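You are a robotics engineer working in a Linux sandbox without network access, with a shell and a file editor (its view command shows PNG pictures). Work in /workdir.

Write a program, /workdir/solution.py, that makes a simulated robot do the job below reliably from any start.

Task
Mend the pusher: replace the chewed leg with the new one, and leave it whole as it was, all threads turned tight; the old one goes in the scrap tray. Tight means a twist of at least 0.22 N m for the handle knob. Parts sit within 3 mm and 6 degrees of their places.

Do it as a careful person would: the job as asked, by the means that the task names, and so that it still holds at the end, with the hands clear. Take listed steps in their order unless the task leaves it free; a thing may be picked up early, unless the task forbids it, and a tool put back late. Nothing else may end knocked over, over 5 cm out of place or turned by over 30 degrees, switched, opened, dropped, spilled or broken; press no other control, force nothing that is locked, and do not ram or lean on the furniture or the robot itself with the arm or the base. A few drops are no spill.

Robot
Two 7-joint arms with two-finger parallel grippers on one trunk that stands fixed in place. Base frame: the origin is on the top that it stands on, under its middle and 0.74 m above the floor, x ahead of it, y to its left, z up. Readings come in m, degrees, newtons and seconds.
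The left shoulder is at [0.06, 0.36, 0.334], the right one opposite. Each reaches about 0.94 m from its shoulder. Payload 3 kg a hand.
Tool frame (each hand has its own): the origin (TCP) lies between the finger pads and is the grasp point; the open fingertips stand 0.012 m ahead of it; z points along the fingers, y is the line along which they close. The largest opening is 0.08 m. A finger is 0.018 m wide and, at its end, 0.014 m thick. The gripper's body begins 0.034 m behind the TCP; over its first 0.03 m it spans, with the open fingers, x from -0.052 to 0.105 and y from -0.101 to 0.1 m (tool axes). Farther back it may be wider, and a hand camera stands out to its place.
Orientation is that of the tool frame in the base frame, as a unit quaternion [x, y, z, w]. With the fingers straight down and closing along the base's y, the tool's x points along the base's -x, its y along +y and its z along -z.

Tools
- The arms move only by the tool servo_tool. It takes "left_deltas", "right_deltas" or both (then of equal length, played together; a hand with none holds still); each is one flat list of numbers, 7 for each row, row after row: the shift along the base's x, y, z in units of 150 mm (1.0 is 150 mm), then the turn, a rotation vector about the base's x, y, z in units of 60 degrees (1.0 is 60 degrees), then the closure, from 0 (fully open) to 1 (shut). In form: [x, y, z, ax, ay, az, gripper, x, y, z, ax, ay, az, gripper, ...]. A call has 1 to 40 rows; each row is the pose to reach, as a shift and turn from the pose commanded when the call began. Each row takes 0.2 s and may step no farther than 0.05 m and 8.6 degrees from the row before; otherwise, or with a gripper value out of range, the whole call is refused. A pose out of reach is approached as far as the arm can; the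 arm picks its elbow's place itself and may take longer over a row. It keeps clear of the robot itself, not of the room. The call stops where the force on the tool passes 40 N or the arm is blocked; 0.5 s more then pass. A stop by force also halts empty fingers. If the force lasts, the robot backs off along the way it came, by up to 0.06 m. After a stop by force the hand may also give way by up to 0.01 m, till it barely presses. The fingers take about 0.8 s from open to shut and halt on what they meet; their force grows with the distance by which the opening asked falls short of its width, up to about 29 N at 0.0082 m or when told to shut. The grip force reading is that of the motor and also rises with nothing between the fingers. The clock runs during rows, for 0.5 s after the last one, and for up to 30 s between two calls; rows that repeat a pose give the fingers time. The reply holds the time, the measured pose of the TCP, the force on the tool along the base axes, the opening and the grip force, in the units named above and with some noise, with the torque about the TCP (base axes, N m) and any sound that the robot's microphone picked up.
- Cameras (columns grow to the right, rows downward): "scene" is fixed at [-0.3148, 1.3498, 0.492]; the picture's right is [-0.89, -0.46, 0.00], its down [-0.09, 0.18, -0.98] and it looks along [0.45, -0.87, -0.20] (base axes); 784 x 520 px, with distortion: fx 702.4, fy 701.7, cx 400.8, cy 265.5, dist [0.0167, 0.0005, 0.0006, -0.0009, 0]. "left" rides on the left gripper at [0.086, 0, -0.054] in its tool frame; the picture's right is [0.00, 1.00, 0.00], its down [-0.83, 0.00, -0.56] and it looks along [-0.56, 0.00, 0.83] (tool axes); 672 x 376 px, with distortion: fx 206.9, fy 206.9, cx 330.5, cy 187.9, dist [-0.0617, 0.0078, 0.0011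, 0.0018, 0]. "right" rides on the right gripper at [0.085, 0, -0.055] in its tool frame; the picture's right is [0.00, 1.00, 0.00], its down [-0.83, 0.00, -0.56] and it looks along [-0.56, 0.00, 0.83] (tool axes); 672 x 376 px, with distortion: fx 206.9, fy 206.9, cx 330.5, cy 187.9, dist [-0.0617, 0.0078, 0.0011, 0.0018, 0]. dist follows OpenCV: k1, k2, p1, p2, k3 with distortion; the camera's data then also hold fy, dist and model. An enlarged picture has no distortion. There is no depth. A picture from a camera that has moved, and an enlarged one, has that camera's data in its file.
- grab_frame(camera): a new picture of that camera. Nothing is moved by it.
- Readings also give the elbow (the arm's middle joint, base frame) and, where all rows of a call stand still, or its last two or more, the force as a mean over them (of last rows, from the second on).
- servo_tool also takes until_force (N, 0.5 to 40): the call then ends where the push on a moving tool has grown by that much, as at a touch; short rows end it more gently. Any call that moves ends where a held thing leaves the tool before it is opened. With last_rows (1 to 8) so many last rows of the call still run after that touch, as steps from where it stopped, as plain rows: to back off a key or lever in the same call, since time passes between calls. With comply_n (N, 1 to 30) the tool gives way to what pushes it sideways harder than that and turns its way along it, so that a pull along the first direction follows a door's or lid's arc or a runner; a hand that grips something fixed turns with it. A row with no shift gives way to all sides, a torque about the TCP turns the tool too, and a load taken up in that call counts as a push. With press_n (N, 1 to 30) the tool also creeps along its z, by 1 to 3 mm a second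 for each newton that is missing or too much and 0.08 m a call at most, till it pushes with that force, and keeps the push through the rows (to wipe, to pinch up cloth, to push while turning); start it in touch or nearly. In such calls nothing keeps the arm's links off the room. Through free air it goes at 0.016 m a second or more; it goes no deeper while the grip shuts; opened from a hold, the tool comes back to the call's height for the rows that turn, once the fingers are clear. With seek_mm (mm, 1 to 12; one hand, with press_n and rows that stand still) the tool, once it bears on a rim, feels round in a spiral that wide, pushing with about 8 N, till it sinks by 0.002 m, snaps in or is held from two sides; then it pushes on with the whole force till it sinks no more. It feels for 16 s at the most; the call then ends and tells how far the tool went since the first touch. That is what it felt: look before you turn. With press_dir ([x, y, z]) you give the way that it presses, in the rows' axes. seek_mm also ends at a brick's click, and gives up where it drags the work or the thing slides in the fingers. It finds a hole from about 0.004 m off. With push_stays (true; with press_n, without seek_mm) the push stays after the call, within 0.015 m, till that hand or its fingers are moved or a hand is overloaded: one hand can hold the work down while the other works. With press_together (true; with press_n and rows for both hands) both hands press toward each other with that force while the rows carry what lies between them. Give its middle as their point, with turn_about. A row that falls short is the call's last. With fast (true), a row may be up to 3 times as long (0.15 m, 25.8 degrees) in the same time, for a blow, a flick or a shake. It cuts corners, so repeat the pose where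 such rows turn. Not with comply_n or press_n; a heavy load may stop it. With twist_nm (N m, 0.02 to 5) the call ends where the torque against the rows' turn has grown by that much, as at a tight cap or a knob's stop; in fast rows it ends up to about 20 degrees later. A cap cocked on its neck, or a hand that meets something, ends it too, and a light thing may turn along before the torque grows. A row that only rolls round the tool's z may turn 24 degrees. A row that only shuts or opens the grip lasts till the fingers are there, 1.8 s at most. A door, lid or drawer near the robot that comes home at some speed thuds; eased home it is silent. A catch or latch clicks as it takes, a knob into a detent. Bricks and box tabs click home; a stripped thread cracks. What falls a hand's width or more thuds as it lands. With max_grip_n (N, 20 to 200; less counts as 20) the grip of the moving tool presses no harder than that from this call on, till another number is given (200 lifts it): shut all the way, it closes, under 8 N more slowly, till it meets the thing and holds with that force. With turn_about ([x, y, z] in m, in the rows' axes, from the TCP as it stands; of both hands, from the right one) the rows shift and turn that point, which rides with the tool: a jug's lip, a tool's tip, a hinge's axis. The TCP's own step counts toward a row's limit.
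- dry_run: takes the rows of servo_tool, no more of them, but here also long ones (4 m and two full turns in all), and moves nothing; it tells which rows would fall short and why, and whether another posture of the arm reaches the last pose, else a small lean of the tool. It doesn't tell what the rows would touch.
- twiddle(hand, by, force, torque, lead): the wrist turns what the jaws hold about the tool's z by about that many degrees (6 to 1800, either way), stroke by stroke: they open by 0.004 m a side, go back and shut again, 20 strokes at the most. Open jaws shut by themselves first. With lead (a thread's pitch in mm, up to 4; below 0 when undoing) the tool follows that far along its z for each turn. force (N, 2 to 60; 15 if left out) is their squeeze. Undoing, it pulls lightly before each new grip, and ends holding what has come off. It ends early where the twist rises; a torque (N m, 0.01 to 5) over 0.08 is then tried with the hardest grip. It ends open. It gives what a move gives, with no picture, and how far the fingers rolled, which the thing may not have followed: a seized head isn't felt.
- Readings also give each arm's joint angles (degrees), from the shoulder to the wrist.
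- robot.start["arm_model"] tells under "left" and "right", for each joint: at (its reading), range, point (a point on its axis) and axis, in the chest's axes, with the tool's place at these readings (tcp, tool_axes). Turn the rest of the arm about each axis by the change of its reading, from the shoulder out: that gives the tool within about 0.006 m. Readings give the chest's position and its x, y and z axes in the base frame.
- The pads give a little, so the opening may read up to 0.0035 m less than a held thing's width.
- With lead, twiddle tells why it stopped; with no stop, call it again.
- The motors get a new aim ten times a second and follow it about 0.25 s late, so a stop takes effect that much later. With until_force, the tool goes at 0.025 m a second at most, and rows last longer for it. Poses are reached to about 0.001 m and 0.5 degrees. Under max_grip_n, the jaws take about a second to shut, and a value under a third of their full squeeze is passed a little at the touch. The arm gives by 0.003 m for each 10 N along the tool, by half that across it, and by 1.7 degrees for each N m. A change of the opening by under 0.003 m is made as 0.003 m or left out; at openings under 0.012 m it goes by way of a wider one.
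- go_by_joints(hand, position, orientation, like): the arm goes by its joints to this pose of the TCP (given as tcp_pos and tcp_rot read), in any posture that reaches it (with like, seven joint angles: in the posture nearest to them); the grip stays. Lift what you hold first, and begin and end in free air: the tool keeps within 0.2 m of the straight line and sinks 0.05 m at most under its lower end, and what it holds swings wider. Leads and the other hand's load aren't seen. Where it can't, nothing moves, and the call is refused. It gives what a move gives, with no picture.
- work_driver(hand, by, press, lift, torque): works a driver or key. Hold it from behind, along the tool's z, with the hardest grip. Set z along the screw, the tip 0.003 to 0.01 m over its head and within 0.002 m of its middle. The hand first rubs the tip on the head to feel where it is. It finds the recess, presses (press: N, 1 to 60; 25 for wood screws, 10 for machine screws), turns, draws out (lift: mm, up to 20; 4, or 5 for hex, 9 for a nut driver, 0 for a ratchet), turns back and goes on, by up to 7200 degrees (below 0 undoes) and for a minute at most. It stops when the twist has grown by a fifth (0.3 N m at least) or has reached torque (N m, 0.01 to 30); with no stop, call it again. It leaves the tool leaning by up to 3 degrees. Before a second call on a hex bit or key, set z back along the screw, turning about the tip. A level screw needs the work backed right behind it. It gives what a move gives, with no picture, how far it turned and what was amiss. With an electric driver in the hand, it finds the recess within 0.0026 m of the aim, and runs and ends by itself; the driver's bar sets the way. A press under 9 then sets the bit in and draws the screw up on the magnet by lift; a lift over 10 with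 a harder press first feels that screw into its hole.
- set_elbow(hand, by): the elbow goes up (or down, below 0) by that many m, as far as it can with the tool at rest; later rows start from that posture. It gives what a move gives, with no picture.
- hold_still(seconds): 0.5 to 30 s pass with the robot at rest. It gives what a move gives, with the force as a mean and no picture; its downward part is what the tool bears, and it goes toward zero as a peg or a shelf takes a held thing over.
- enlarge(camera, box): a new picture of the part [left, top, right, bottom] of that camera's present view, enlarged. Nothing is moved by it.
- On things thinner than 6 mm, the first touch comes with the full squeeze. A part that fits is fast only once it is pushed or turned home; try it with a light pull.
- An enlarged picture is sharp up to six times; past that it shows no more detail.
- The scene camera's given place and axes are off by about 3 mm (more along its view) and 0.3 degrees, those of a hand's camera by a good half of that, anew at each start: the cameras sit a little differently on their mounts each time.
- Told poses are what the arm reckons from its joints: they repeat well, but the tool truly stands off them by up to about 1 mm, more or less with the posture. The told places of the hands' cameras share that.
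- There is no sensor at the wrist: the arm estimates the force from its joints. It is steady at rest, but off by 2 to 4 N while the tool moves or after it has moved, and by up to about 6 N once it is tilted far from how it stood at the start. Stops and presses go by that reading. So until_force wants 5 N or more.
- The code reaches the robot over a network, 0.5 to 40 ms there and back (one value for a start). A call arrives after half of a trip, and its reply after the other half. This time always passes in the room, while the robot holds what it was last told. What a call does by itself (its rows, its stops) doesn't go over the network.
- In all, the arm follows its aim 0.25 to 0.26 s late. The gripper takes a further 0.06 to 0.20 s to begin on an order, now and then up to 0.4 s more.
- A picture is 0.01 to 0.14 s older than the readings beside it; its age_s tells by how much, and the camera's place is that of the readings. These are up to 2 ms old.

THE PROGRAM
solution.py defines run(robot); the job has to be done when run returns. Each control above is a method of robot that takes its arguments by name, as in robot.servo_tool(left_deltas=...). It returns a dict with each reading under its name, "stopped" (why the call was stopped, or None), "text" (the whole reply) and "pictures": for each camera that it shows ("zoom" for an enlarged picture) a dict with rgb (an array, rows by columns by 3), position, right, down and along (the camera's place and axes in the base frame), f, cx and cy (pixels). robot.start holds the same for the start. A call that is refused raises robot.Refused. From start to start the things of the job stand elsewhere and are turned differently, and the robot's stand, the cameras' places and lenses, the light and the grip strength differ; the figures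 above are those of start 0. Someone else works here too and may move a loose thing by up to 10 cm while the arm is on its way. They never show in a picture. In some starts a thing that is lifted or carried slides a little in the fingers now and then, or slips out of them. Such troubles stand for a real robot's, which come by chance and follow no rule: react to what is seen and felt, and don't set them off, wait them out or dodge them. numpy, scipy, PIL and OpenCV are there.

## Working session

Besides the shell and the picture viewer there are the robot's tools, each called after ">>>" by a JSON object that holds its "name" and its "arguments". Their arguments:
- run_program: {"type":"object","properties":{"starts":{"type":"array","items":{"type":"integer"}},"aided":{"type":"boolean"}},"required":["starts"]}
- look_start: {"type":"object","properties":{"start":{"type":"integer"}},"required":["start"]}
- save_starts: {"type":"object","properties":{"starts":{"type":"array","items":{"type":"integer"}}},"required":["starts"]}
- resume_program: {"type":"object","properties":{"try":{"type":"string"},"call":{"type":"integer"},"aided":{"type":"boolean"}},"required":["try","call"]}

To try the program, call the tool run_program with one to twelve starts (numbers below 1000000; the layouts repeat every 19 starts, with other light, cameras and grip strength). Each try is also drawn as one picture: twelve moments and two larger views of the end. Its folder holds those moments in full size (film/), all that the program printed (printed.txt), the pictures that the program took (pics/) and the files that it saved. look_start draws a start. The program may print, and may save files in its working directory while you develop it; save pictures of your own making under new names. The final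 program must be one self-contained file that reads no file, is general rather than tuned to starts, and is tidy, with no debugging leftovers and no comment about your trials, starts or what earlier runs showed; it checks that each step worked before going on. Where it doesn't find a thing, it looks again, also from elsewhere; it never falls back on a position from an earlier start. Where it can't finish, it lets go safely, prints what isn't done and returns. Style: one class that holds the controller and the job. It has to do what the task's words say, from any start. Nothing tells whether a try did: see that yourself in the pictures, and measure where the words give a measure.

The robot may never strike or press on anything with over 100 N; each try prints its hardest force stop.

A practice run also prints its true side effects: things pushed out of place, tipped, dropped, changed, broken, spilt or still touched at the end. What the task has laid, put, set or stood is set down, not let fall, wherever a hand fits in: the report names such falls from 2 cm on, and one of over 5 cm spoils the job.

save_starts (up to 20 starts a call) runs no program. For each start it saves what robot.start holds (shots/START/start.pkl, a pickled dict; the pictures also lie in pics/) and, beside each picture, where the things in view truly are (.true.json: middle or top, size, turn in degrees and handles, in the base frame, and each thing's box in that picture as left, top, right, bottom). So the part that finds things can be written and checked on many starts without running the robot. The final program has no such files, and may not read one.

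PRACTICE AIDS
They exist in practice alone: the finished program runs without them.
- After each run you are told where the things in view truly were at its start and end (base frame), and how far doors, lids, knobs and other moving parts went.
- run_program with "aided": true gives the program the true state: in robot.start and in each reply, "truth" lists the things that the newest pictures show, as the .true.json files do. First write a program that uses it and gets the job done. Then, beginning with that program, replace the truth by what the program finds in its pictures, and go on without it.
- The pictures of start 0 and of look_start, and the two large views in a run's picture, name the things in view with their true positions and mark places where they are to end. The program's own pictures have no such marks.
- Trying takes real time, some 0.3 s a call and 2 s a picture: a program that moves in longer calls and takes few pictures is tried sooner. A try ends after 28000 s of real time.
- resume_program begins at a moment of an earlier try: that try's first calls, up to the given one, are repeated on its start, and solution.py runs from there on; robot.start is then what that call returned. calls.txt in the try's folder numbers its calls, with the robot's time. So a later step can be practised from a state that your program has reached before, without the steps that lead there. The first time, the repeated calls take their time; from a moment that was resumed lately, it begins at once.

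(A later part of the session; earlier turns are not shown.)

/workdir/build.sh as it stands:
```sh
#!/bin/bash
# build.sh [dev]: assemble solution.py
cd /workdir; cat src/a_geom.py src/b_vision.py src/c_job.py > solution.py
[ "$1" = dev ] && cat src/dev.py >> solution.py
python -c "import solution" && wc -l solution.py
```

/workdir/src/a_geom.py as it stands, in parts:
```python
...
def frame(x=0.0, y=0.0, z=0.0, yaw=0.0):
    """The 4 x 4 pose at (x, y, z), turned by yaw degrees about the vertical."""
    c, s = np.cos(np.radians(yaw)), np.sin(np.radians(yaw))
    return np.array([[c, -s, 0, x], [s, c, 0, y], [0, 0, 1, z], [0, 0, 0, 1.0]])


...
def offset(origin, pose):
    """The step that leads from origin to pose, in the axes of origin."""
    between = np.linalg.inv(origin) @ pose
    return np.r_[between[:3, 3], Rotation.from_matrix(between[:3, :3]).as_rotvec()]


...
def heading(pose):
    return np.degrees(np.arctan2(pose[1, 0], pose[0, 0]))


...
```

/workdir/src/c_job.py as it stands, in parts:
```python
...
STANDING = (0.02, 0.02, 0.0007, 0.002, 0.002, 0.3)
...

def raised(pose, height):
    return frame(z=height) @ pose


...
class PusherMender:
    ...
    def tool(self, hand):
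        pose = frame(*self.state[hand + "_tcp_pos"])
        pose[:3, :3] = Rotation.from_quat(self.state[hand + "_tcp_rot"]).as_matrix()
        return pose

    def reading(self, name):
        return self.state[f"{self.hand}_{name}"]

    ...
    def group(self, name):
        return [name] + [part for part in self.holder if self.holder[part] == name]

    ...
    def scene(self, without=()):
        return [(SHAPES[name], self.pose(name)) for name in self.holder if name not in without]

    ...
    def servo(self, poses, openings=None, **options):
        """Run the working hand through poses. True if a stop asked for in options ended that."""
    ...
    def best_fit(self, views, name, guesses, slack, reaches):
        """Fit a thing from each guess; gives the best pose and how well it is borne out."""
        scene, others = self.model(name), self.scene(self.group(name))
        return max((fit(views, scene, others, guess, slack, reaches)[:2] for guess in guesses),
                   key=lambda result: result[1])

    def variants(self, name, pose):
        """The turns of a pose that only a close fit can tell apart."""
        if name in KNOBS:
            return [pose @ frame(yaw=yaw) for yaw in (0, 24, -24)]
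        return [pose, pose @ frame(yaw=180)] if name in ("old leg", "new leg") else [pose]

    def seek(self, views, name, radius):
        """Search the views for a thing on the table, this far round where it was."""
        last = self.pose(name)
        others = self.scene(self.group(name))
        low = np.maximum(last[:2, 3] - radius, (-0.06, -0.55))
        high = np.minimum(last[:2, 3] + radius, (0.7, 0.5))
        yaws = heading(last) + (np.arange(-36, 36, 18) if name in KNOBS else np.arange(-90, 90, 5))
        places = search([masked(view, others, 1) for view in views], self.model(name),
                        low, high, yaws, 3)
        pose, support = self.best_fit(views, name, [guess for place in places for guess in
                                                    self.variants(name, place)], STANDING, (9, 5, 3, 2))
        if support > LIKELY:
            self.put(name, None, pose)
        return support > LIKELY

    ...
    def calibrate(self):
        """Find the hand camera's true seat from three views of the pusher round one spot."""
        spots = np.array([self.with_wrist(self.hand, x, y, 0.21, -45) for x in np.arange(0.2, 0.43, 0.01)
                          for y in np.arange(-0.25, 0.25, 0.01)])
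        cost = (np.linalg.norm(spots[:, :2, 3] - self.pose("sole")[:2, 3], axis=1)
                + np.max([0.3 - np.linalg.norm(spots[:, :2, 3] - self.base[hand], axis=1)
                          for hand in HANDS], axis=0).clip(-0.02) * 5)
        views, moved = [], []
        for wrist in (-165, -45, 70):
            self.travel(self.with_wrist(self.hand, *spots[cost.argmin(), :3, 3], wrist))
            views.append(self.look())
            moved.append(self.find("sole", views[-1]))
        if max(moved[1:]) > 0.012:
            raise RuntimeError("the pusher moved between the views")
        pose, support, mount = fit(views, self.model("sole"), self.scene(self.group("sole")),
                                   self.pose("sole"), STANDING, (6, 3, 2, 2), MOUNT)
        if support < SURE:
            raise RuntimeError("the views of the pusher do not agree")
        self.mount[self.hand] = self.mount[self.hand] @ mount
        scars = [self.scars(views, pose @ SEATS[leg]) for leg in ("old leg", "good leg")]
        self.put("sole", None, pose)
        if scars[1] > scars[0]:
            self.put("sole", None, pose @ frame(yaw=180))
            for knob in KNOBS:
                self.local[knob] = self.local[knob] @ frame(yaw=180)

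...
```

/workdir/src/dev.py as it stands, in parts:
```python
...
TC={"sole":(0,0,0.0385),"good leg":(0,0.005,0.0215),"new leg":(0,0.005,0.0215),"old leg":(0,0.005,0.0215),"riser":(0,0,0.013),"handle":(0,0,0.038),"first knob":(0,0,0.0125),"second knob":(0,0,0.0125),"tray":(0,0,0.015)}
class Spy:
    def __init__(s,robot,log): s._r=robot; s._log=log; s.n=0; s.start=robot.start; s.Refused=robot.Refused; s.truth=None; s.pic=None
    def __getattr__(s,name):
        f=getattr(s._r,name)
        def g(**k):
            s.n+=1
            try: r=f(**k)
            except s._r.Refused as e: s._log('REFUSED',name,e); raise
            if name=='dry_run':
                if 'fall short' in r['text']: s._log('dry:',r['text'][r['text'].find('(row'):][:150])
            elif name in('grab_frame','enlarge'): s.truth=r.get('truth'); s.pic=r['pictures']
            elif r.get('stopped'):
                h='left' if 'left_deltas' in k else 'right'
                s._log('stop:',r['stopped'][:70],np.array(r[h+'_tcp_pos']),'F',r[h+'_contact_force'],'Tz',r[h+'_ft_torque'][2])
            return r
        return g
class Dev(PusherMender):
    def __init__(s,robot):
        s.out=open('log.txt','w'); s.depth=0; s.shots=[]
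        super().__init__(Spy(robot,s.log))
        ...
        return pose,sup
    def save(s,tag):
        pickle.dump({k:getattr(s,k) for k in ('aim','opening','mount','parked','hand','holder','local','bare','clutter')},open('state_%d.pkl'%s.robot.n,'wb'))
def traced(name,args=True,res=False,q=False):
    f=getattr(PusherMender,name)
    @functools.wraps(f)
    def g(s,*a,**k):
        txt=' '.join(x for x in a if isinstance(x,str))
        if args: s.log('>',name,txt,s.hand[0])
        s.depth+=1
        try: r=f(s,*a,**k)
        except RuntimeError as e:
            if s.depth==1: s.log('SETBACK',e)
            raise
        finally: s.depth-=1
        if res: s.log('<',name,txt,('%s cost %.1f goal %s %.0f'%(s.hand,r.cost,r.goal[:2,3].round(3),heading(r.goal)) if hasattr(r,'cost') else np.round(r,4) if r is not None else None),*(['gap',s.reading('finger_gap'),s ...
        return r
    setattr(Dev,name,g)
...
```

```bash
cd /workdir; cat vl.py; cat dl.py; cat t1.py; ls runs; cat runs/018_start13/log.txt
```

```text
import os; os.environ['OMP_NUM_THREADS']='1'; os.environ['OPENBLAS_NUM_THREADS']='1'
exec(open('/workdir/src/a_geom.py').read()+open('/workdir/src/b_vision.py').read())
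from dl import logs,load,pic,rect,stack
import time,sys
def truth_poses(L):
    T={}
    for p in L:
        for t in p['truth']: T[t['name'],tuple(t.get('centre',()))]=t
    g=lambda n:[t for k,t in T.items() if k[0]==n]
    s=g('pusher sole')[-1]; S=frame(*s['centre'][:2],0,s['yaw'])
    P={n:S@SEATS[n] for n in SEATS if n!='new leg'}
    l=max(g('leg'),key=lambda t:np.linalg.norm(t['centre'][:2]-S[:2,3])); P['new leg']=frame(*l['centre'][:2],0,l['yaw'])@frame(y=-0.005)
    t=g('scrap tray')[-1]; P['tray']=frame(*t['centre'][:2],0,t['yaw'])
    return P
def V(p,mount=np.eye(4)): return make_view(p,p['tool'],p['gap'],mount)
def err(A,B,sym=360):
    o=offset(A,B); return '[%5.1f %5.1f %5.1f %5.1f]'%(*(o[:3]*1000),(heading(B)-heading(A)+sym/2)%sym-sym/2)
def overlay(view,moving,others=[],reach=3,k=2,crop=None):
    im=cv2.resize(view.rgb[...,::-1].astype(np.uint8),None,fx=k,fy=k,interpolation=cv2.INTER_CUBIC)
    im[cv2.resize(view.clear,None,fx=k,fy=k)<0.5]//=2
    sp,pull,miss,st=measure_edges(view,moving,others,reach); px=(project(view,sp)+0.5)*k-0.5
    for p,m,s in zip(px,miss,st): cv2.circle(im,(int(round(p[0]*4)),int(round(p[1]*4))),4,(0,255,0) if s>0.5 and abs(m)<1.2 else (255,0,255) if s>0.5 else (255,80,0),-1,cv2.LINE_AA,2)
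    if crop and len(px):
        c=((px.min(0)+px.max(0))/2).astype(int); return cv2.getRectSubPix(im,crop,(float(c[0]),float(c[1])))
    return im
ON=[0.02,0.02,0.0008,0.002,0.002,0.3]
PUSHER=[(SHAPES[n],SEATS[n]) for n in SEATS if n!='new leg']
import numpy as np, cv2, pickle, glob, json
np.set_printoptions(precision=4,suppress=True,linewidth=200)
def frame(x=0.,y=0.,z=0.,yaw=0.):
    c,s=np.cos(np.radians(yaw)),np.sin(np.radians(yaw))
    return np.array([[c,-s,0,x],[s,c,0,y],[0,0,1,z],[0,0,0,1.]])
def logs():
    return sorted(glob.glob('/workdir/runs/01[67]_start*/log.pkl'),key=lambda f:int(f.split('start')[1].split('/')[0]))
def load(f):
    L=pickle.load(open(f,'rb'))
    for p in L: p['rgb']=cv2.imdecode(p['rgb'],1)
    return L
def pic(f):
    p=json.load(open(f.replace('.png','.json'))); p['rgb']=cv2.imread(f)[...,::-1].copy(); return p
def proj(p,X):
    R=np.array([p['right'],p['down'],p['along']]); c=(X-np.array(p['position']))@R.T
    x,y=c[...,0]/c[...,2],c[...,1]/c[...,2]
    if p.get('dist') is not None:
        k1,k2,p1,p2,k3=p['dist']; r=x*x+y*y; g=1+r*(k1+r*(k2+r*k3))
        x,y=x*g+2*p1*x*y+p2*(r+2*x*x),y*g+p1*(r+2*y*y)+2*p2*x*y
    return np.stack([p['f']*x+p['cx'],p.get('fy',p['f'])*y+p['cy']],-1)
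def rect(p,T,ax,rng,k):
    """ax: lambda a,b -> local xyz; rng (a0,a1,b0,b1) mm; k px/mm"""
    a,b=np.meshgrid(np.arange(rng[0],rng[1],1/k),np.arange(rng[3],rng[2],-1/k))
    X=np.stack(np.broadcast_arrays(*ax(a,b)),-1)/1000@T[:3,:3].T+T[:3,3]
    uv=proj(p,X).astype(np.float32); im=cv2.remap(p['rgb'],uv[...,0],uv[...,1],cv2.INTER_CUBIC)[...,::-1].copy()
    for g in range(int(np.ceil(rng[0]/10))*10,rng[1],10):
        x=int((g-rng[0])*k); cv2.line(im,(x,0),(x,6),(255,255,0),1); cv2.putText(im,str(g),(x-10,18),0,0.33,(255,255,0),1)
        for h in range(int(np.ceil(rng[2]/10))*10,rng[3],10): im[min(int((rng[3]-h)*k),im.shape[0]-1),x]=(255,255,0); cv2.circle(im,(x,int((rng[3]-h)*k)),1,(255,255,0),-1)
    for h in range(int(np.ceil(rng[2]/10))*10,rng[3],10): cv2.putText(im,str(h),(0,int((rng[3]-h)*k)+3),0,0.33,(255,255,0),1)
    return im
def stack(ims,out):
    w=max(i.shape[1] for i in ims); cv2.imwrite(out,np.vstack([cv2.copyMakeBorder(i,0,4,0,w-i.shape[1],0) for i in ims]))
from vl import *
for f in logs():
    L=load(f); P=truth_poses(L); S=[V(p) for i,p in enumerate(L[:6]) if i%3]
    out=f[-10:-8]; known=[]
    for name,scene,sym in (('sole',PUSHER,180),('tray',[(TRAY,frame())],180),('new leg',[(LEG,frame())],360)):
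        t=time.time(); C=search(S,scene,(-0.05,-0.5),(0.6,0.4),np.arange(0,180,5),3); t1=time.time()-t
        R=[fit(S,scene,known,c,ON,(6,3,2))[:2] for c in C]
        if name=='new leg': R=[r if np.linalg.norm((r[0]-known[0][1])[:2,3])>0.06 else (r[0],-r[1]) for r in R]
        b=max(R,key=lambda r:r[1]); known+=[(s,b[0]@q) for s,q in scene]
        out+=' %s %s %s'%(name[:4],err(P[name],b[0],180),np.round([r[1] for r in R],2))
    print(out,'%.1f %.1f'%(t1,time.time()-t-t1),flush=True)
002_start11
002_start13
002_start14
002_start4
003_start13
004_start13
005_start13
006_start13
007_start13
008_start13
009_start13
010_start13
011_start13
012_start13
013_start13
014_start14
015_start13
016_start19
016_start20
016_start21
016_start22
017_start23
017_start24
017_start25
017_start26
017_start27
017_start28
017_start29
017_start30
017_start32
017_start34
017_start35
017_start36
018_start13
0 0s  > survey  l
5 8s   > overview  l
17 21s   fit sole/None n3 sup 0.70 d 64.6 50.3 -2.0 | 0.0 -0.0 47.8 err -0.2 -2.3 -2.5 -0.2 tilt 0
17 21s   fit tray/None n3 sup 0.73 d 21.6 -354.2 -2.6 | 0.1 0.1 -86.3 err 2.3 1.5 -2.6 -0.3 tilt 0
17 21s   fit new leg/None n6 sup 0.21 d -157.4 -77.5 -0.2 | -0.0 -0.0 176.2 err -12.2 -16.4 -0.7 8.2 tilt 0
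20 38s   > overview  r
32 52s   fit new leg/None n6 sup 0.91 d -169.9 -91.1 -0.3 | -0.0 -0.0 167.6 err 0.4 -2.0 -0.8 -0.4 tilt 0
32 52s  > calibrate  r
35 57s   fit sole/None n1 sup 0.74 d -1.0 2.8 0.6 | -0.0 -0.0 -0.0 err -1.2 0.5 -1.9 -0.2 tilt 0
38 61s   fit sole/None n1 sup 0.60 d 2.7 0.7 -0.3 | 0.0 0.0 -0.0 err 1.5 1.3 -2.2 -0.2 tilt 0
41 65s   fit sole/None n1 sup 0.75 d -1.0 -2.9 0.2 | -0.0 -0.0 0.1 err 0.4 -1.6 -2.0 -0.1 tilt 0
41 65s   < scars  0.0
41 65s   < scars  0.3493
43 72s  > calibrate  l
46 80s   fit sole/None n1 sup 0.72 d 1.0 1.1 -0.6 | -0.0 -0.0 -0.1 err 0.8 1.1 -2.6 -0.3 tilt 0
49 84s   fit sole/None n1 sup 0.67 d -1.5 2.0 0.2 | -0.1 0.0 -0.3 err -0.7 3.1 -2.4 -0.5 tilt 0
52 87s   fit sole/None n1 sup 0.72 d -1.2 -1.7 -0.2 | 0.1 -0.0 0.2 err -1.9 1.4 -2.6 -0.4 tilt 0
52 87s   < scars  0.1971
52 87s   < scars  0.0109
52 87s  Traceback (most recent call last):
  File "solution.py", line 1250, in run
    try: m.mend()
         ~~~~~~^^
  File "solution.py", line 1163, in mend
    if self.cramped():
       ~~~~~~~~~~~~^^
  File "solution.py", line 1242, in g
    if res: s.log('<',name,txt,('%s cost %.1f goal %s %.0f'%(s.hand,r.cost,r.goal[:2,3].round(3),heading(r.goal)) if hasattr(r,'cost') else np.round(r,4) if r is not None else None),*(['gap',s.reading('finger_gap'),s.reading('grip_force'),'z',s.tool(s.hand)[2,3],'q',np.round(s.reading('joint angles')).astype(int)] if q else []))
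                                                                                                                                            ~~~~~~~~^^^^^
    return _wrapfunc(a, 'round', decimals=decimals, out=out)
    return _wrapit(obj, method, *args, **kwds)
    result = getattr(arr, method)(*args, **kwds)
numpy._core._exceptions._UFuncOutputCastingError: Cannot cast ufunc 'multiply' output from dtype('float64') to dtype('bool') with casting rule 'same_kind'

52 87s  end cpu 14
```

```bash
cd /workdir && python - <<'E'
import re
s=open('src/dev.py').read()
s=s.replace("np.round(r,4) if r is not None","np.round(np.array(r,float),4) if r is not None")
open('src/dev.py','w').write(s)
s=open('src/c_job.py').read()
s=s.replace('''        last = self.pose(name)
        pose, support = self.best_fit([view], name, self.variants(name, last), STANDING, (8, 4, 2, 2))
''','''        last = upright(self.pose(name))
        pose, support = self.best_fit([view], name, self.variants(name, last), STANDING, (8, 4, 2, 2))
''')
s=s.replace('''self.scene(self.group("sole")),
                                   self.pose("sole"), STANDING''','''self.scene(self.group("sole")),
                                   upright(self.pose("sole")), STANDING''')
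s=s.replace('''def raised(pose, height):''','''def upright(pose):
    return frame(*pose[:2, 3], 0, heading(pose))


def raised(pose, height):''')
open('src/c_job.py','w').write(s)
E
./build.sh dev
```

```text
1257 solution.py
```

View /workdir/start0/pics/000_scene.png

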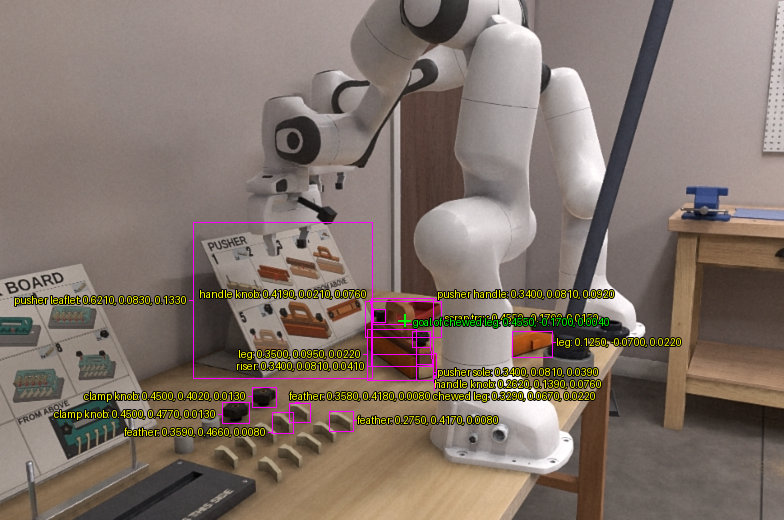

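>>> {"name": "run_program", "arguments": {"starts": [13,0,2], "aided": true}}

```text
start 13: the program ran to its end; ended at 185 s after 110 calls; force stops 0; side effects: none; picture: runs/019_start13/film.png
truly, at the start (base frame, m): pusher sole middle [0.363, 0.052, 0.039], turned -132.0 degrees; leg middle [0.129, -0.098, 0.022], turned 168.0 degrees; leg middle [0.377, 0.04, 0.022], turned 48.0 degrees; riser middle [0.363, 0.052, 0.041], turned -132.0 degrees; pusher handle middle [0.363, 0.052, 0.092], turned -132.0 degrees; handle knob middle [0.429, 0.124, 0.076], turned -132.0 degrees; handle knob middle [0.297, -0.022, 0.076], turned -132.0 degrees; chewed leg middle [0.35, 0.063, 0.022], turned -132.0 degrees; scrap top [0.32, -0.352, 0.004], turned 94.0 degrees; pusher leaflet middle [0.58, 0.022, 0.133], turned -90.0 degrees; scrap tray middle [0.32, -0.352, 0.015], turned 94.0 degrees; clamp knob middle [0.4, 0.352, 0.013], turned -70.0 degrees; clamp knob middle [0.4, 0.427, 0.013], turned -90.0 degrees
truly, at the end (base frame, m): pusher sole middle [0.364, 0.045, 0.039], turned -135.0 degrees; leg middle [0.129, -0.098, 0.022], turned 168.0 degrees; leg middle [0.377, 0.033, 0.022], turned 45.0 degrees; riser middle [0.364, 0.045, 0.041], turned -135.0 degrees; pusher handle middle [0.364, 0.045, 0.092], turned -135.0 degrees; handle knob middle [0.434, 0.114, 0.078], turned -86.0 degrees; handle knob middle [0.295, -0.025, 0.076], turned -135.0 degrees; chewed leg middle [0.352, 0.058, 0.022], turned -135.0 degrees; scrap top [0.32, -0.352, 0.004], turned 94.0 degrees; pusher leaflet middle [0.58, 0.022, 0.133], turned -90.0 degrees; clamp knob middle [0.4, 0.352, 0.013], turned -70.0 degrees; feather middle [0.308, 0.368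, 0.008], turned -90.0 degrees; feather middle [0.225, 0.367, 0.008], turned -88.0 degrees
unscrew first knob: the left hand was stopped: None
unscrew first knob: the left hand was stopped: None
unscrew first knob: the left hand was stopped: None
unscrew first knob: the left hand was stopped: None
unscrew first knob: the left hand was stopped: None
unscrew first knob: the left hand was stopped: None
FAILED raight(self.aim[self.hand], goal, step), **options)
           ~~~~~~~~~~^^^^^^^^^^^^^^^^^^^^^^^^^^^^^^^^^^^^^^^^^^^^^^^^^^^^^^^^^^^
  File "solution.py", line 610, in servo
    raise RuntimeError(f"the {hand} hand was stopped: {self.state['stopped']}")
RuntimeError: the left hand was stopped: None

start 0: the program ran to its end; ended at 142 s after 89 calls; force stops 0; side effects: none; picture: runs/019_start0/film.png
truly, at the start (base frame, m): pusher sole middle [0.34, 0.081, 0.039], turned -37.0 degrees; leg middle [0.125, -0.07, 0.022], turned 67.0 degrees; leg middle [0.35, 0.095, 0.022], turned 143.0 degrees; riser middle [0.34, 0.081, 0.041], turned -37.0 degrees; pusher handle middle [0.34, 0.081, 0.092], turned -37.0 degrees; handle knob middle [0.262, 0.139, 0.076], turned -37.0 degrees; handle knob middle [0.419, 0.021, 0.076], turned -37.0 degrees; chewed leg middle [0.329, 0.067, 0.022], turned -37.0 degrees; scrap top [0.455, -0.17, 0.004], turned -90.0 degrees; pusher leaflet middle [0.621, 0.083, 0.133], turned -92.0 degrees; clamp knob middle [0.45, 0.402, 0.013], turned -70.0 degrees; feather middle [0.358, 0.418, 0.008], turned -90.0 degrees; clamp knob middle [0.45, 0.477, 0.013], turned -90.0 degrees; feather middle [0.359, 0.466, 0.008], turned -93.0 degrees; feather middle [0.275, 0.417, 0.008], turned -88.0 degrees; scrap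 tray middle [0.455, -0.17, 0.015], turned -90.0 degrees
truly, at the end (base frame, m): pusher sole middle [0.169, 0.11, 0.039], turned -168.0 degrees; leg middle [0.064, -0.059, 0.022], turned 97.0 degrees; leg middle [0.173, 0.093, 0.022], turned 12.0 degrees; riser middle [0.169, 0.11, 0.041], turned -168.0 degrees; pusher handle middle [0.169, 0.11, 0.092], turned -168.0 degrees; handle knob middle [0.265, 0.132, 0.077], turned 42.0 degrees; handle knob middle [0.072, 0.089, 0.076], turned -168.0 degrees; chewed leg middle [0.165, 0.128, 0.022], turned -168.0 degrees; scrap top [0.455, -0.17, 0.004], turned -90.0 degrees; feather middle [0.275, 0.417, 0.008], turned -88.0 degrees; feather middle [0.358, 0.418, 0.008], turned -90.0 degrees; clamp knob middle [0.45, 0.402, 0.013], turned -70.0 degrees; pusher leaflet middle [0.621, 0.083, 0.133], turned -92.0 degrees; feather middle [0.276, 0.465, 0.008], turned -91.0 degrees; feather middle [0.359, 0.466, 0.008], turned -93.0 degrees; scrap tray middle [0.455, -0.17, 0.015], turned -90.0 degrees
unscrew first knob: the right hand was stopped: None
unscrew first knob: the pusher is not where it was
unscrew first knob: the right hand was stopped: None
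unscrew first knob: the pusher is not where it was
unscrew first knob: the right hand was stopped: None
unscrew first knob: the pusher is not where it was
FAILED tion.py", line 1075, in unscrew
    facing = self.reach_knob(knob)
  File "solution.py", line 1241, in g
    try: r=f(s,*a,**k)
           ~^^^^^^^^^^
  File "solution.py", line 1025, in reach_knob
    raise RuntimeError("the pusher is not where it was")
RuntimeError: the pusher is not where it was

start 2: the program ran to its end; ended at 153 s after 94 calls; force stops 0; side effects: none; picture: runs/019_start2/film.png
truly, at the start (base frame, m): pusher sole middle [0.226, 0.037, 0.039], turned -34.0 degrees; leg middle [0.219, -0.221, 0.022], turned -13.0 degrees; leg middle [0.236, 0.052, 0.022], turned 146.0 degrees; pusher handle middle [0.226, 0.037, 0.092], turned -34.0 degrees; handle knob middle [0.146, 0.092, 0.076], turned -34.0 degrees; handle knob middle [0.308, -0.018, 0.076], turned -34.0 degrees; chewed leg middle [0.216, 0.023, 0.022], turned -34.0 degrees; scrap top [0.405, -0.17, 0.004], turned -90.0 degrees; pusher leaflet middle [0.571, 0.06, 0.133], turned -89.0 degrees; scrap tray middle [0.405, -0.17, 0.015], turned -90.0 degrees; clamp knob middle [0.4, 0.402, 0.013], turned -70.0 degrees; clamp knob middle [0.4, 0.477, 0.013], turned -90.0 degrees; feather middle [0.308, 0.418, 0.008], turned -90.0 degrees; feather middle [0.309, 0.466, 0.008], turned -93.0 degrees; spacer middle [0.395, 0.545, 0.014], turned -90.0 degrees; feather middle [0.225, 0.417, 0.008], turned -88.0 degrees
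truly, at the end (base frame, m): pusher sole middle [0.099, 0.002, 0.039], turned -121.0 degrees; leg middle [0.219, -0.221, 0.022], turned -13.0 degrees; leg middle [0.114, -0.008, 0.022], turned 59.0 degrees; riser middle [0.099, 0.002, 0.041], turned -121.0 degrees; pusher handle middle [0.099, 0.002, 0.092], turned -121.0 degrees; handle knob middle [0.149, 0.086, 0.077], turned 159.0 degrees; handle knob middle [0.047, -0.083, 0.076], turned -121.0 degrees; chewed leg middle [0.083, 0.011, 0.022], turned -121.0 degrees; scrap top [0.405, -0.17, 0.004], turned -90.0 degrees; feather middle [0.225, 0.417, 0.008], turned -88.0 degrees; scrap tray middle [0.405, -0.17, 0.015], turned -90.0 degrees; feather middle [0.308, 0.418, 0.008], turned -90.0 degrees; feather middle [0.226, 0.465, 0.008], turned -91.0 degrees; clamp knob middle [0.4, 0.402, 0.013], turned -70.0 degrees; pusher leaflet middle [0.571, 0.06, 0.133], turned -89.0 degrees; feather middle [0.309, 0.466, 0.008], turned -93.0 degrees
unscrew first knob: the right hand was stopped: None
unscrew first knob: the pusher is not where it was
unscrew first knob: the right hand was stopped: None
unscrew first knob: the pusher is not where it was
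unscrew first knob: the right hand was stopped: None
unscrew first knob: the right hand was stopped: None
FAILED aight(self.aim[self.hand], goal, step), **options)
           ~~~~~~~~~~^^^^^^^^^^^^^^^^^^^^^^^^^^^^^^^^^^^^^^^^^^^^^^^^^^^^^^^^^^^
  File "solution.py", line 610, in servo
    raise RuntimeError(f"the {hand} hand was stopped: {self.state['stopped']}")
RuntimeError: the right hand was stopped: None
```

```bash
cd /workdir && grep -v "^ \|^Trace\|^$" runs/019_start13/log.txt | sed -n 1,60p | cut -c1-200; echo; grep -v "^ \|^Trace\|^$" runs/019_start0/log.txt | sed -n 18,40p| cut -c1-200; sed -n 50,70p runs/019_start0/calls.txt | cut -c1-250
```

```text
0 0s  > survey  l
5 8s   > overview  l
17 20s   fit sole/None n3 sup 0.70 d 64.9 50.3 -1.7 | 0.0 -0.0 47.8 err -0.0 -2.6 -2.2 -0.2 tilt 0
17 20s   fit tray/None n3 sup 0.74 d 21.3 -354.4 -2.2 | 0.1 0.1 -86.5 err 2.5 1.2 -2.2 -0.5 tilt 0
17 20s   fit new leg/None n6 sup 0.91 d -168.2 -93.1 -1.8 | -0.0 0.0 167.4 err -1.6 -0.4 -2.3 -0.6 tilt 0
17 20s  > calibrate  l
20 30s   fit sole/None n1 sup 0.69 d -1.0 1.1 0.2 | 0.0 0.0 -0.0 err -1.0 -1.5 -2.0 -0.2 tilt 0
23 35s   fit sole/None n1 sup 0.65 d 1.6 -1.5 0.1 | 0.0 -0.0 -0.3 err 0.6 -3.0 -1.9 -0.5 tilt 0
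26 38s   fit sole/None n1 sup 0.75 d 1.2 1.8 -0.0 | -0.1 0.1 0.1 err 1.9 -1.1 -1.9 -0.4 tilt 0
26 38s   < scars  0.0087
26 38s   < scars  0.1912
28 44s  > calibrate  r
31 52s   fit sole/None n1 sup 0.73 d 1.6 -1.9 0.2 | 0.0 0.0 0.3 err 1.2 -0.1 -0.6 -0.1 tilt 0
34 56s   fit sole/None n1 sup 0.71 d -3.1 -0.6 -0.7 | -0.1 -0.0 -0.2 err -1.9 -0.7 -1.3 -0.3 tilt 0
37 60s   fit sole/None n1 sup 0.72 d 1.3 2.0 -0.2 | 0.1 0.0 0.2 err -0.5 1.2 -1.5 -0.1 tilt 0
37 60s   < scars  0.3372
37 60s   < scars  0.0
37 60s  < cramped  0.0
37 60s  > unscrew first knob r
43 74s    fit sole/None n1 sup 0.66 d 0.3 1.6 0.1 | 0.0 0.0 -0.1 err -0.0 1.7 -0.6 -0.3 tilt 0
43 74s    fit first knob/sole n3 sup 0.94 d 0.1 -0.0 -0.1 | -0.0 -0.0 35.7 err -0.4 -1.3 0.3 -0.6 tilt 0
43 74s   < reach_knob first knob 0.0
46 80s    < grasp first knob None gap 0.0334 32.3 z 0.0852 q [  38   12   -5  149    3   20 -138]
49 88s   < firm_stroke first knob [71.6953  0.    ] gap 0.0454 0.1 z 0.0853 q [ 50  12 -16 149   9  19 -70]
50 91s   SETBACK the left hand was stopped: None
50 91s  > recover  l
51 92s  > unscrew first knob l
55 93s    fit sole/None n1 sup 0.69 d 0.0 1.6 0.8 | 0.0 0.0 -0.8 err -0.8 1.2 0.2 -0.1 tilt 0
55 93s    fit first knob/sole n3 sup 0.94 d -0.1 0.0 -0.2 | -0.0 -0.0 -9.7 err 0.7 -1.3 -0.1 -1.0 tilt 0
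55 93s   < reach_knob first knob 0.0
58 100s    < grasp first knob None gap 0.0331 32.0 z 0.0865 q [  35   12   -2  148    1   20 -137]
61 107s   < firm_stroke first knob [72.16  0.  ] gap 0.0461 0.0 z 0.0863 q [ 46  12 -12 148   8  20 -70]
62 109s   SETBACK the left hand was stopped: None
62 109s  > recover  l
63 110s  > unscrew first knob l
67 112s    fit sole/None n1 sup 0.72 d 1.4 -0.1 0.1 | -0.0 0.0 -0.5 err -0.2 0.5 0.3 -0.5 tilt 0
67 112s    fit first knob/sole n3 sup 0.93 d -0.0 -0.1 0.0 | -0.0 -0.0 -3.7 err -0.3 -0.1 0.1 -1.1 tilt 0
67 112s   < reach_knob first knob 0.0
70 118s    < grasp first knob None gap 0.0326 31.8 z 0.087 q [  32   12    1  148   -2   20 -135]
73 126s   < firm_stroke first knob [72.0371  0.    ] gap 0.0462 0.0 z 0.0862 q [ 43  12 -10 148   5  19 -68]
74 128s   SETBACK the left hand was stopped: None
74 128s  > recover  l
75 130s  > unscrew first knob l
79 131s    fit sole/None n1 sup 0.81 d 0.3 0.9 -0.2 | -0.0 0.0 -0.3 err -0.6 0.7 0.2 0.1 tilt 0
79 131s    fit first knob/sole n3 sup 0.88 d 0.0 -0.0 0.2 | 0.0 -0.0 -2.3 err -1.0 -1.5 0.2 -0.8 tilt 0
79 131s   < reach_knob first knob 0.0
82 137s    < grasp first knob None gap 0.0323 31.9 z 0.0859 q [  28   12    4  148   -2   20 -135]
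85 144s   < firm_stroke first knob [72.3583  0.    ] gap 0.0462 0.1 z 0.0857 q [ 40  12  -7 148   5  19 -68]
86 147s   SETBACK the left hand was stopped: None
86 147s  > recover  l
87 148s  > unscrew first knob l
91 149s    fit sole/None n1 sup 0.74 d 0.2 0.6 0.3 | 0.0 0.0 -0.2 err 0.3 0.6 0.4 -0.1 tilt 0
91 149s    fit first knob/sole n3 sup 0.89 d 0.1 -0.0 0.3 | -0.0 -0.0 -0.8 err -0.6 -2.0 0.8 -0.8 tilt 0
91 149s   < reach_knob first knob 0.0
94 156s    < grasp first knob None gap 0.0322 32.4 z 0.0863 q [  25   12    7  148   -5   20 -134]
97 163s   < firm_stroke first knob [71.7884  0.    ] gap 0.0462 0.1 z 0.0865 q [ 37  12  -4 148   2  20 -67]
98 166s   SETBACK the left hand was stopped: None
98 166s  > recover  l
99 167s  > unscrew first knob l
103 168s    fit sole/None n1 sup 0.81 d -0.2 0.5 -0.3 | -0.0 -0.0 -0.2 err 0.1 1.1 0.2 -0.3 tilt 0

37 62s  < cramped  0.0
37 62s  > unscrew first knob l
43 76s    fit sole/None n1 sup 0.77 d 1.1 0.7 1.3 | 0.1 0.0 0.3 err 0.7 -0.0 0.3 0.2 tilt 0
43 76s    fit first knob/sole n3 sup 0.76 d 0.1 -0.0 0.1 | 0.0 -0.0 -0.0 err -0.1 0.3 1.4 0.1 tilt 0
43 76s   < reach_knob first knob 180.0
46 82s    < grasp first knob None gap 0.0336 28.8 z 0.0859 q [109  30 -39 128  35  33 -63]
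49 90s   < firm_stroke first knob [71.8368  0.    ] gap 0.0454 0.0 z 0.0858 q [  91   25  -22  129   19   29 -124]
50 92s   SETBACK the right hand was stopped: None
50 92s  > recover  r
51 94s  > unscrew first knob r
55 96s    fit sole/None n1 sup 0.24 d 1.6 0.2 -0.8 | -0.0 0.0 0.5 err 27.7 68.6 -0.5 44.6 tilt 0
55 96s    fit sole/None n3 sup 0.79 d -25.0 -68.1 -0.5 | -0.0 -0.0 -43.5 err 0.0 0.7 -0.2 0.6 tilt 0
55 96s   SETBACK the pusher is not where it was
55 96s  > recover  r
56 98s  > unscrew first knob r
60 100s    fit sole/None n1 sup 0.82 d 0.6 0.0 0.4 | 0.1 -0.0 -0.3 err 0.6 0.7 0.2 0.3 tilt 0
60 100s    fit first knob/sole n3 sup 0.83 d 0.1 -0.0 0.1 | 0.0 -0.0 -2.9 err 0.9 -0.2 0.5 -0.6 tilt 0
60 100s   < reach_knob first knob 180.0
63 105s    < grasp first knob None gap 0.0336 29.1 z 0.0863 q [111  30 -41 128  36  33 -21]
66 113s   < firm_stroke first knob [71.842  0.   ] gap 0.0465 0.0 z 0.0863 q [ 94  25 -24 129  21  29 -82]
67 115s   SETBACK the right hand was stopped: None
67 115s  > recover  r
68 116s  > unscrew first knob r
50 92.4 s servo_tool
51 94.3 s servo_tool
52 94.4 s dry_run
53 94.4 s dry_run
54 96.0 s servo_tool
55 96.0 s grab_frame
56 97.9 s servo_tool
57 98.0 s dry_run
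58 98.1 s dry_run
59 99.8 s servo_tool
60 99.8 s grab_frame
61 101.3 s servo_tool
62 104.5 s servo_tool
63 105.4 s servo_tool
64 107.1 s servo_tool
65 111.3 s servo_tool
66 112.6 s servo_tool
67 115.3 s servo_tool
68 116.4 s servo_tool
69 116.5 s dry_run
70 116.6 s dry_run
```

View /workdir/runs/019_start0/film.png

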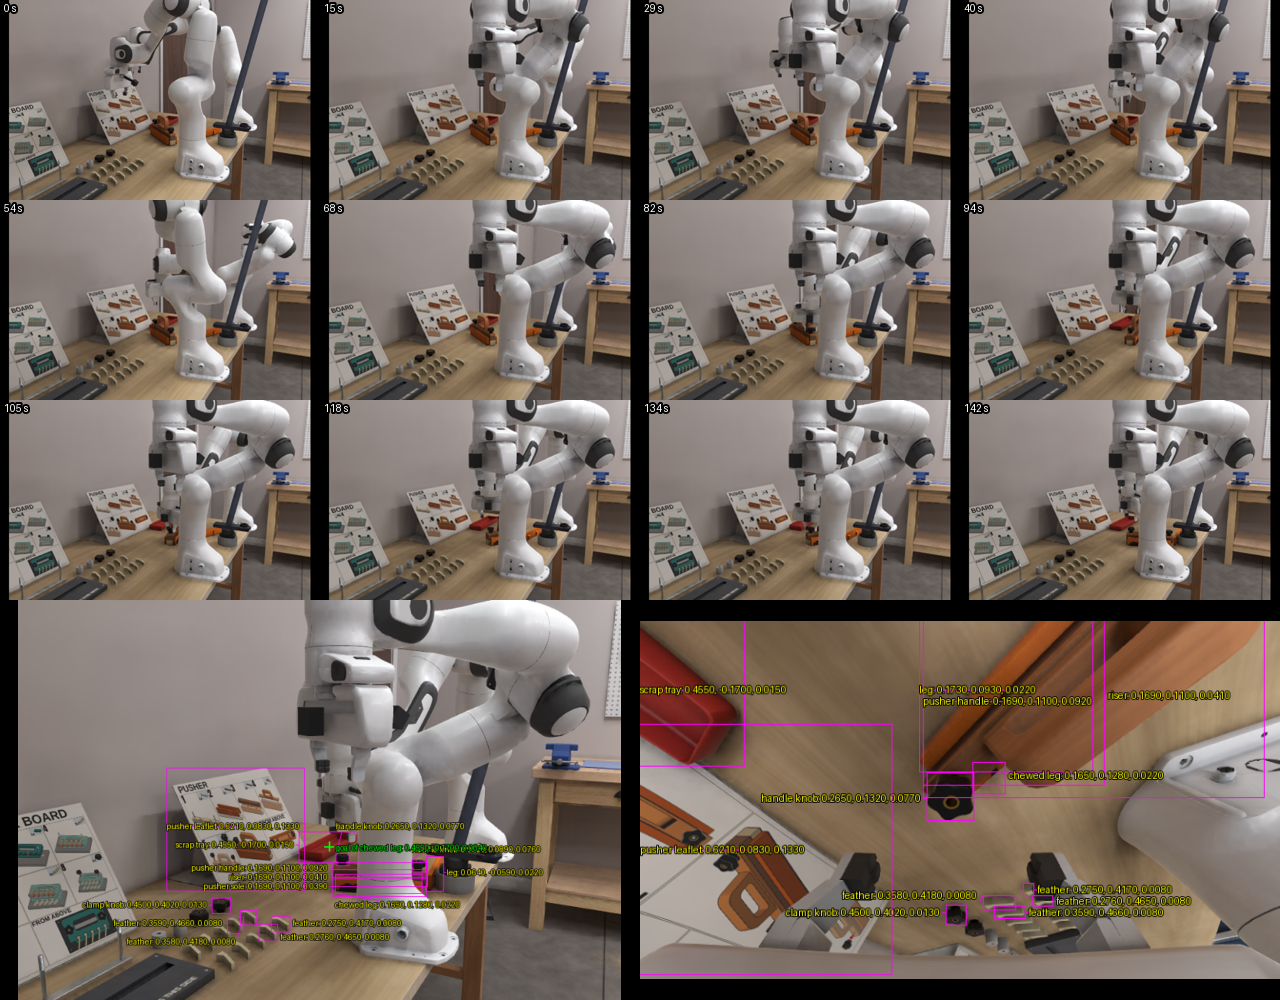

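```bash
cd /workdir && ls runs/019_start0 runs/019_start0/film runs/019_start0/pics | head -50; sed -n 40,52p runs/019_start0/calls.txt
```

```text
runs/019_start0:
calls.txt
film
film.png
log.pkl
log.txt
pics
printed.txt
solution.py
state_89.pkl

runs/019_start0/film:
00_0s.png
01_15s.png
02_29s.png
03_40s.png
04_54s.png
05_68s.png
06_82s.png
07_94s.png
08_105s.png
09_118s.png
10_134s.png
11_142s.png

runs/019_start0/pics:
000_left.json
000_left.png
000_right.json
000_right.png
000_scene.json
000_scene.png
009_right.json
009_right.png
013_right.json
013_right.png
016_right.json
016_right.png
020_right.json
020_right.png
024_right.json
024_right.png
028_right.json
028_right.png
031_right.json
031_right.png
039_left.json
039_left.png
042_left.json
042_left.png
40 68.3 s dry_run
41 68.3 s dry_run
42 75.8 s servo_tool
43 75.9 s grab_frame
44 77.3 s servo_tool
45 80.5 s servo_tool
46 82.1 s servo_tool
47 84.0 s servo_tool
48 88.1 s servo_tool
49 89.9 s servo_tool
50 92.4 s servo_tool
51 94.3 s servo_tool
52 94.4 s dry_run
```

```bash
cd /workdir && python - <<'E'
s=open('src/dev.py').read()
s=s.replace('''    def save(s,tag):''','''    def servo(s,poses,openings=None,**o):
        a=s.aim[s.hand]; t0=s.state['time_s']
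        try: return super().servo(poses,openings,**o)
        finally:
            t=s.tool(s.hand); e=offset(poses[-1],t); g=poses[-1]
            print('%d %.0fs %s n%d %.1fs'%(s.robot.n,s.state['time_s'],s.hand[0],len(poses),s.state['time_s']-t0),'to',g[:3,3],'%.1f'%heading(g),'err',np.round(e[:3]*1000,1),np.round(np.degrees(e[3:]),1),'gap',s.reading('finger_gap'),'F',s.reading('contact_force'),'Tz',s.reading('ft_torque')[2],'q',np.round(s.reading('joint angles')).astype(int),o,s.state['stopped'] or '',file=s.mv,flush=True)
            if np.linalg.norm(e[:3])>0.004 and not o: print(s.state['text'][:600],file=s.mv,flush=True)
    def recover(s):
        if STOP: raise ValueError('stop at first setback')
        super().recover()
    def save(s,tag):''')
s=s.replace("s.out=open('log.txt','w');","s.out=open('log.txt','w'); s.mv=open('moves.txt','w');")
s=s.replace("class Spy:","STOP=True\nclass Spy:")
s=s.replace("    f=getattr(PusherMender,name)\n","    f=getattr(Dev,name)\n")
open('src/dev.py','w').write(s)
E
./build.sh dev
```

```text
1268 solution.py
```

>>> {"name": "run_program", "arguments": {"starts": [13,0], "aided": true}}

```text
start 13: the program ran to its end; ended at 111 s after 63 calls; force stops 0; side effects: pb handle is still touched; pb knob is still touched; picture: runs/020_start13/film.png
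truly, at the start (base frame, m): pusher sole middle [0.363, 0.052, 0.039], turned -132.0 degrees; leg middle [0.129, -0.098, 0.022], turned 168.0 degrees; leg middle [0.377, 0.04, 0.022], turned 48.0 degrees; riser middle [0.363, 0.052, 0.041], turned -132.0 degrees; pusher handle middle [0.363, 0.052, 0.092], turned -132.0 degrees; handle knob middle [0.429, 0.124, 0.076], turned -132.0 degrees; handle knob middle [0.297, -0.022, 0.076], turned -132.0 degrees; chewed leg middle [0.35, 0.063, 0.022], turned -132.0 degrees; scrap top [0.32, -0.352, 0.004], turned 94.0 degrees; pusher leaflet middle [0.58, 0.022, 0.133], turned -90.0 degrees; scrap tray middle [0.32, -0.352, 0.015], turned 94.0 degrees; clamp knob middle [0.4, 0.352, 0.013], turned -70.0 degrees; clamp knob middle [0.4, 0.427, 0.013], turned -90.0 degrees
truly, at the end (base frame, m): pusher sole middle [0.331, 0.137, 0.04], turned 173.0 degrees; leg middle [0.129, -0.098, 0.022], turned 168.0 degrees; leg middle [0.329, 0.118, 0.024], turned -7.0 degrees; riser middle [0.331, 0.137, 0.042], turned 174.0 degrees; pusher handle middle [0.332, 0.141, 0.093], turned 174.0 degrees; handle knob middle [0.429, 0.128, 0.078], turned -117.0 degrees; handle knob middle [0.233, 0.151, 0.078], turned 173.0 degrees; chewed leg middle [0.333, 0.153, 0.022], turned 173.0 degrees; scrap top [0.32, -0.352, 0.004], turned 94.0 degrees; pusher leaflet middle [0.58, 0.022, 0.133], turned -90.0 degrees; feather middle [0.308, 0.368, 0.008], turned -90.0 degrees; feather middle [0.225, 0.367, 0.008], turned -88.0 degrees
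unscrew first knob: the left hand was stopped: None
FAILED ecover()
    ~~~~~~~~~~~~^^
  File "solution.py", line 1252, in g
    try: r=f(s,*a,**k)
           ~^^^^^^^^^^
  File "solution.py", line 1241, in recover
    if STOP: raise ValueError('stop at first setback')
             ^^^^^^^^^^^^^^^^^^^^^^^^^^^^^^^^^^^^^^^^^
ValueError: stop at first setback

start 0: the program ran to its end; ended at 92 s after 50 calls; force stops 0; side effects: pb handle is still touched; pb knob is still touched; picture: runs/020_start0/film.png
truly, at the start (base frame, m): pusher sole middle [0.34, 0.081, 0.039], turned -37.0 degrees; leg middle [0.125, -0.07, 0.022], turned 67.0 degrees; leg middle [0.35, 0.095, 0.022], turned 143.0 degrees; riser middle [0.34, 0.081, 0.041], turned -37.0 degrees; pusher handle middle [0.34, 0.081, 0.092], turned -37.0 degrees; handle knob middle [0.262, 0.139, 0.076], turned -37.0 degrees; handle knob middle [0.419, 0.021, 0.076], turned -37.0 degrees; chewed leg middle [0.329, 0.067, 0.022], turned -37.0 degrees; scrap top [0.455, -0.17, 0.004], turned -90.0 degrees; pusher leaflet middle [0.621, 0.083, 0.133], turned -92.0 degrees; clamp knob middle [0.45, 0.402, 0.013], turned -70.0 degrees; feather middle [0.358, 0.418, 0.008], turned -90.0 degrees; clamp knob middle [0.45, 0.477, 0.013], turned -90.0 degrees; feather middle [0.359, 0.466, 0.008], turned -93.0 degrees; feather middle [0.275, 0.417, 0.008], turned -88.0 degrees; scrap tray middle [0.455, -0.17, 0.015], turned -90.0 degrees
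truly, at the end (base frame, m): pusher sole middle [0.276, 0.039, 0.04], turned -80.0 degrees; leg middle [0.125, -0.07, 0.022], turned 67.0 degrees; leg middle [0.295, 0.043, 0.024], turned 100.0 degrees; riser middle [0.275, 0.039, 0.042], turned -80.0 degrees; pusher handle middle [0.272, 0.039, 0.093], turned -80.0 degrees; handle knob middle [0.257, 0.135, 0.078], turned -10.0 degrees; handle knob middle [0.289, -0.059, 0.077], turned -80.0 degrees; chewed leg middle [0.259, 0.037, 0.022], turned -80.0 degrees; scrap top [0.455, -0.17, 0.004], turned -90.0 degrees; feather middle [0.275, 0.417, 0.008], turned -88.0 degrees; feather middle [0.358, 0.418, 0.008], turned -90.0 degrees; clamp knob middle [0.45, 0.402, 0.013], turned -70.0 degrees; feather middle [0.276, 0.465, 0.008], turned -91.0 degrees; feather middle [0.359, 0.466, 0.008], turned -93.0 degrees; pusher leaflet middle [0.621, 0.083, 0.133], turned -92.0 degrees; scrap tray middle [0.455, -0.17, 0.015], turned -90.0 degrees
unscrew first knob: the right hand was stopped: None
FAILED ecover()
    ~~~~~~~~~~~~^^
  File "solution.py", line 1252, in g
    try: r=f(s,*a,**k)
           ~^^^^^^^^^^
  File "solution.py", line 1241, in recover
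    if STOP: raise ValueError('stop at first setback')
             ^^^^^^^^^^^^^^^^^^^^^^^^^^^^^^^^^^^^^^^^^
ValueError: stop at first setback
```

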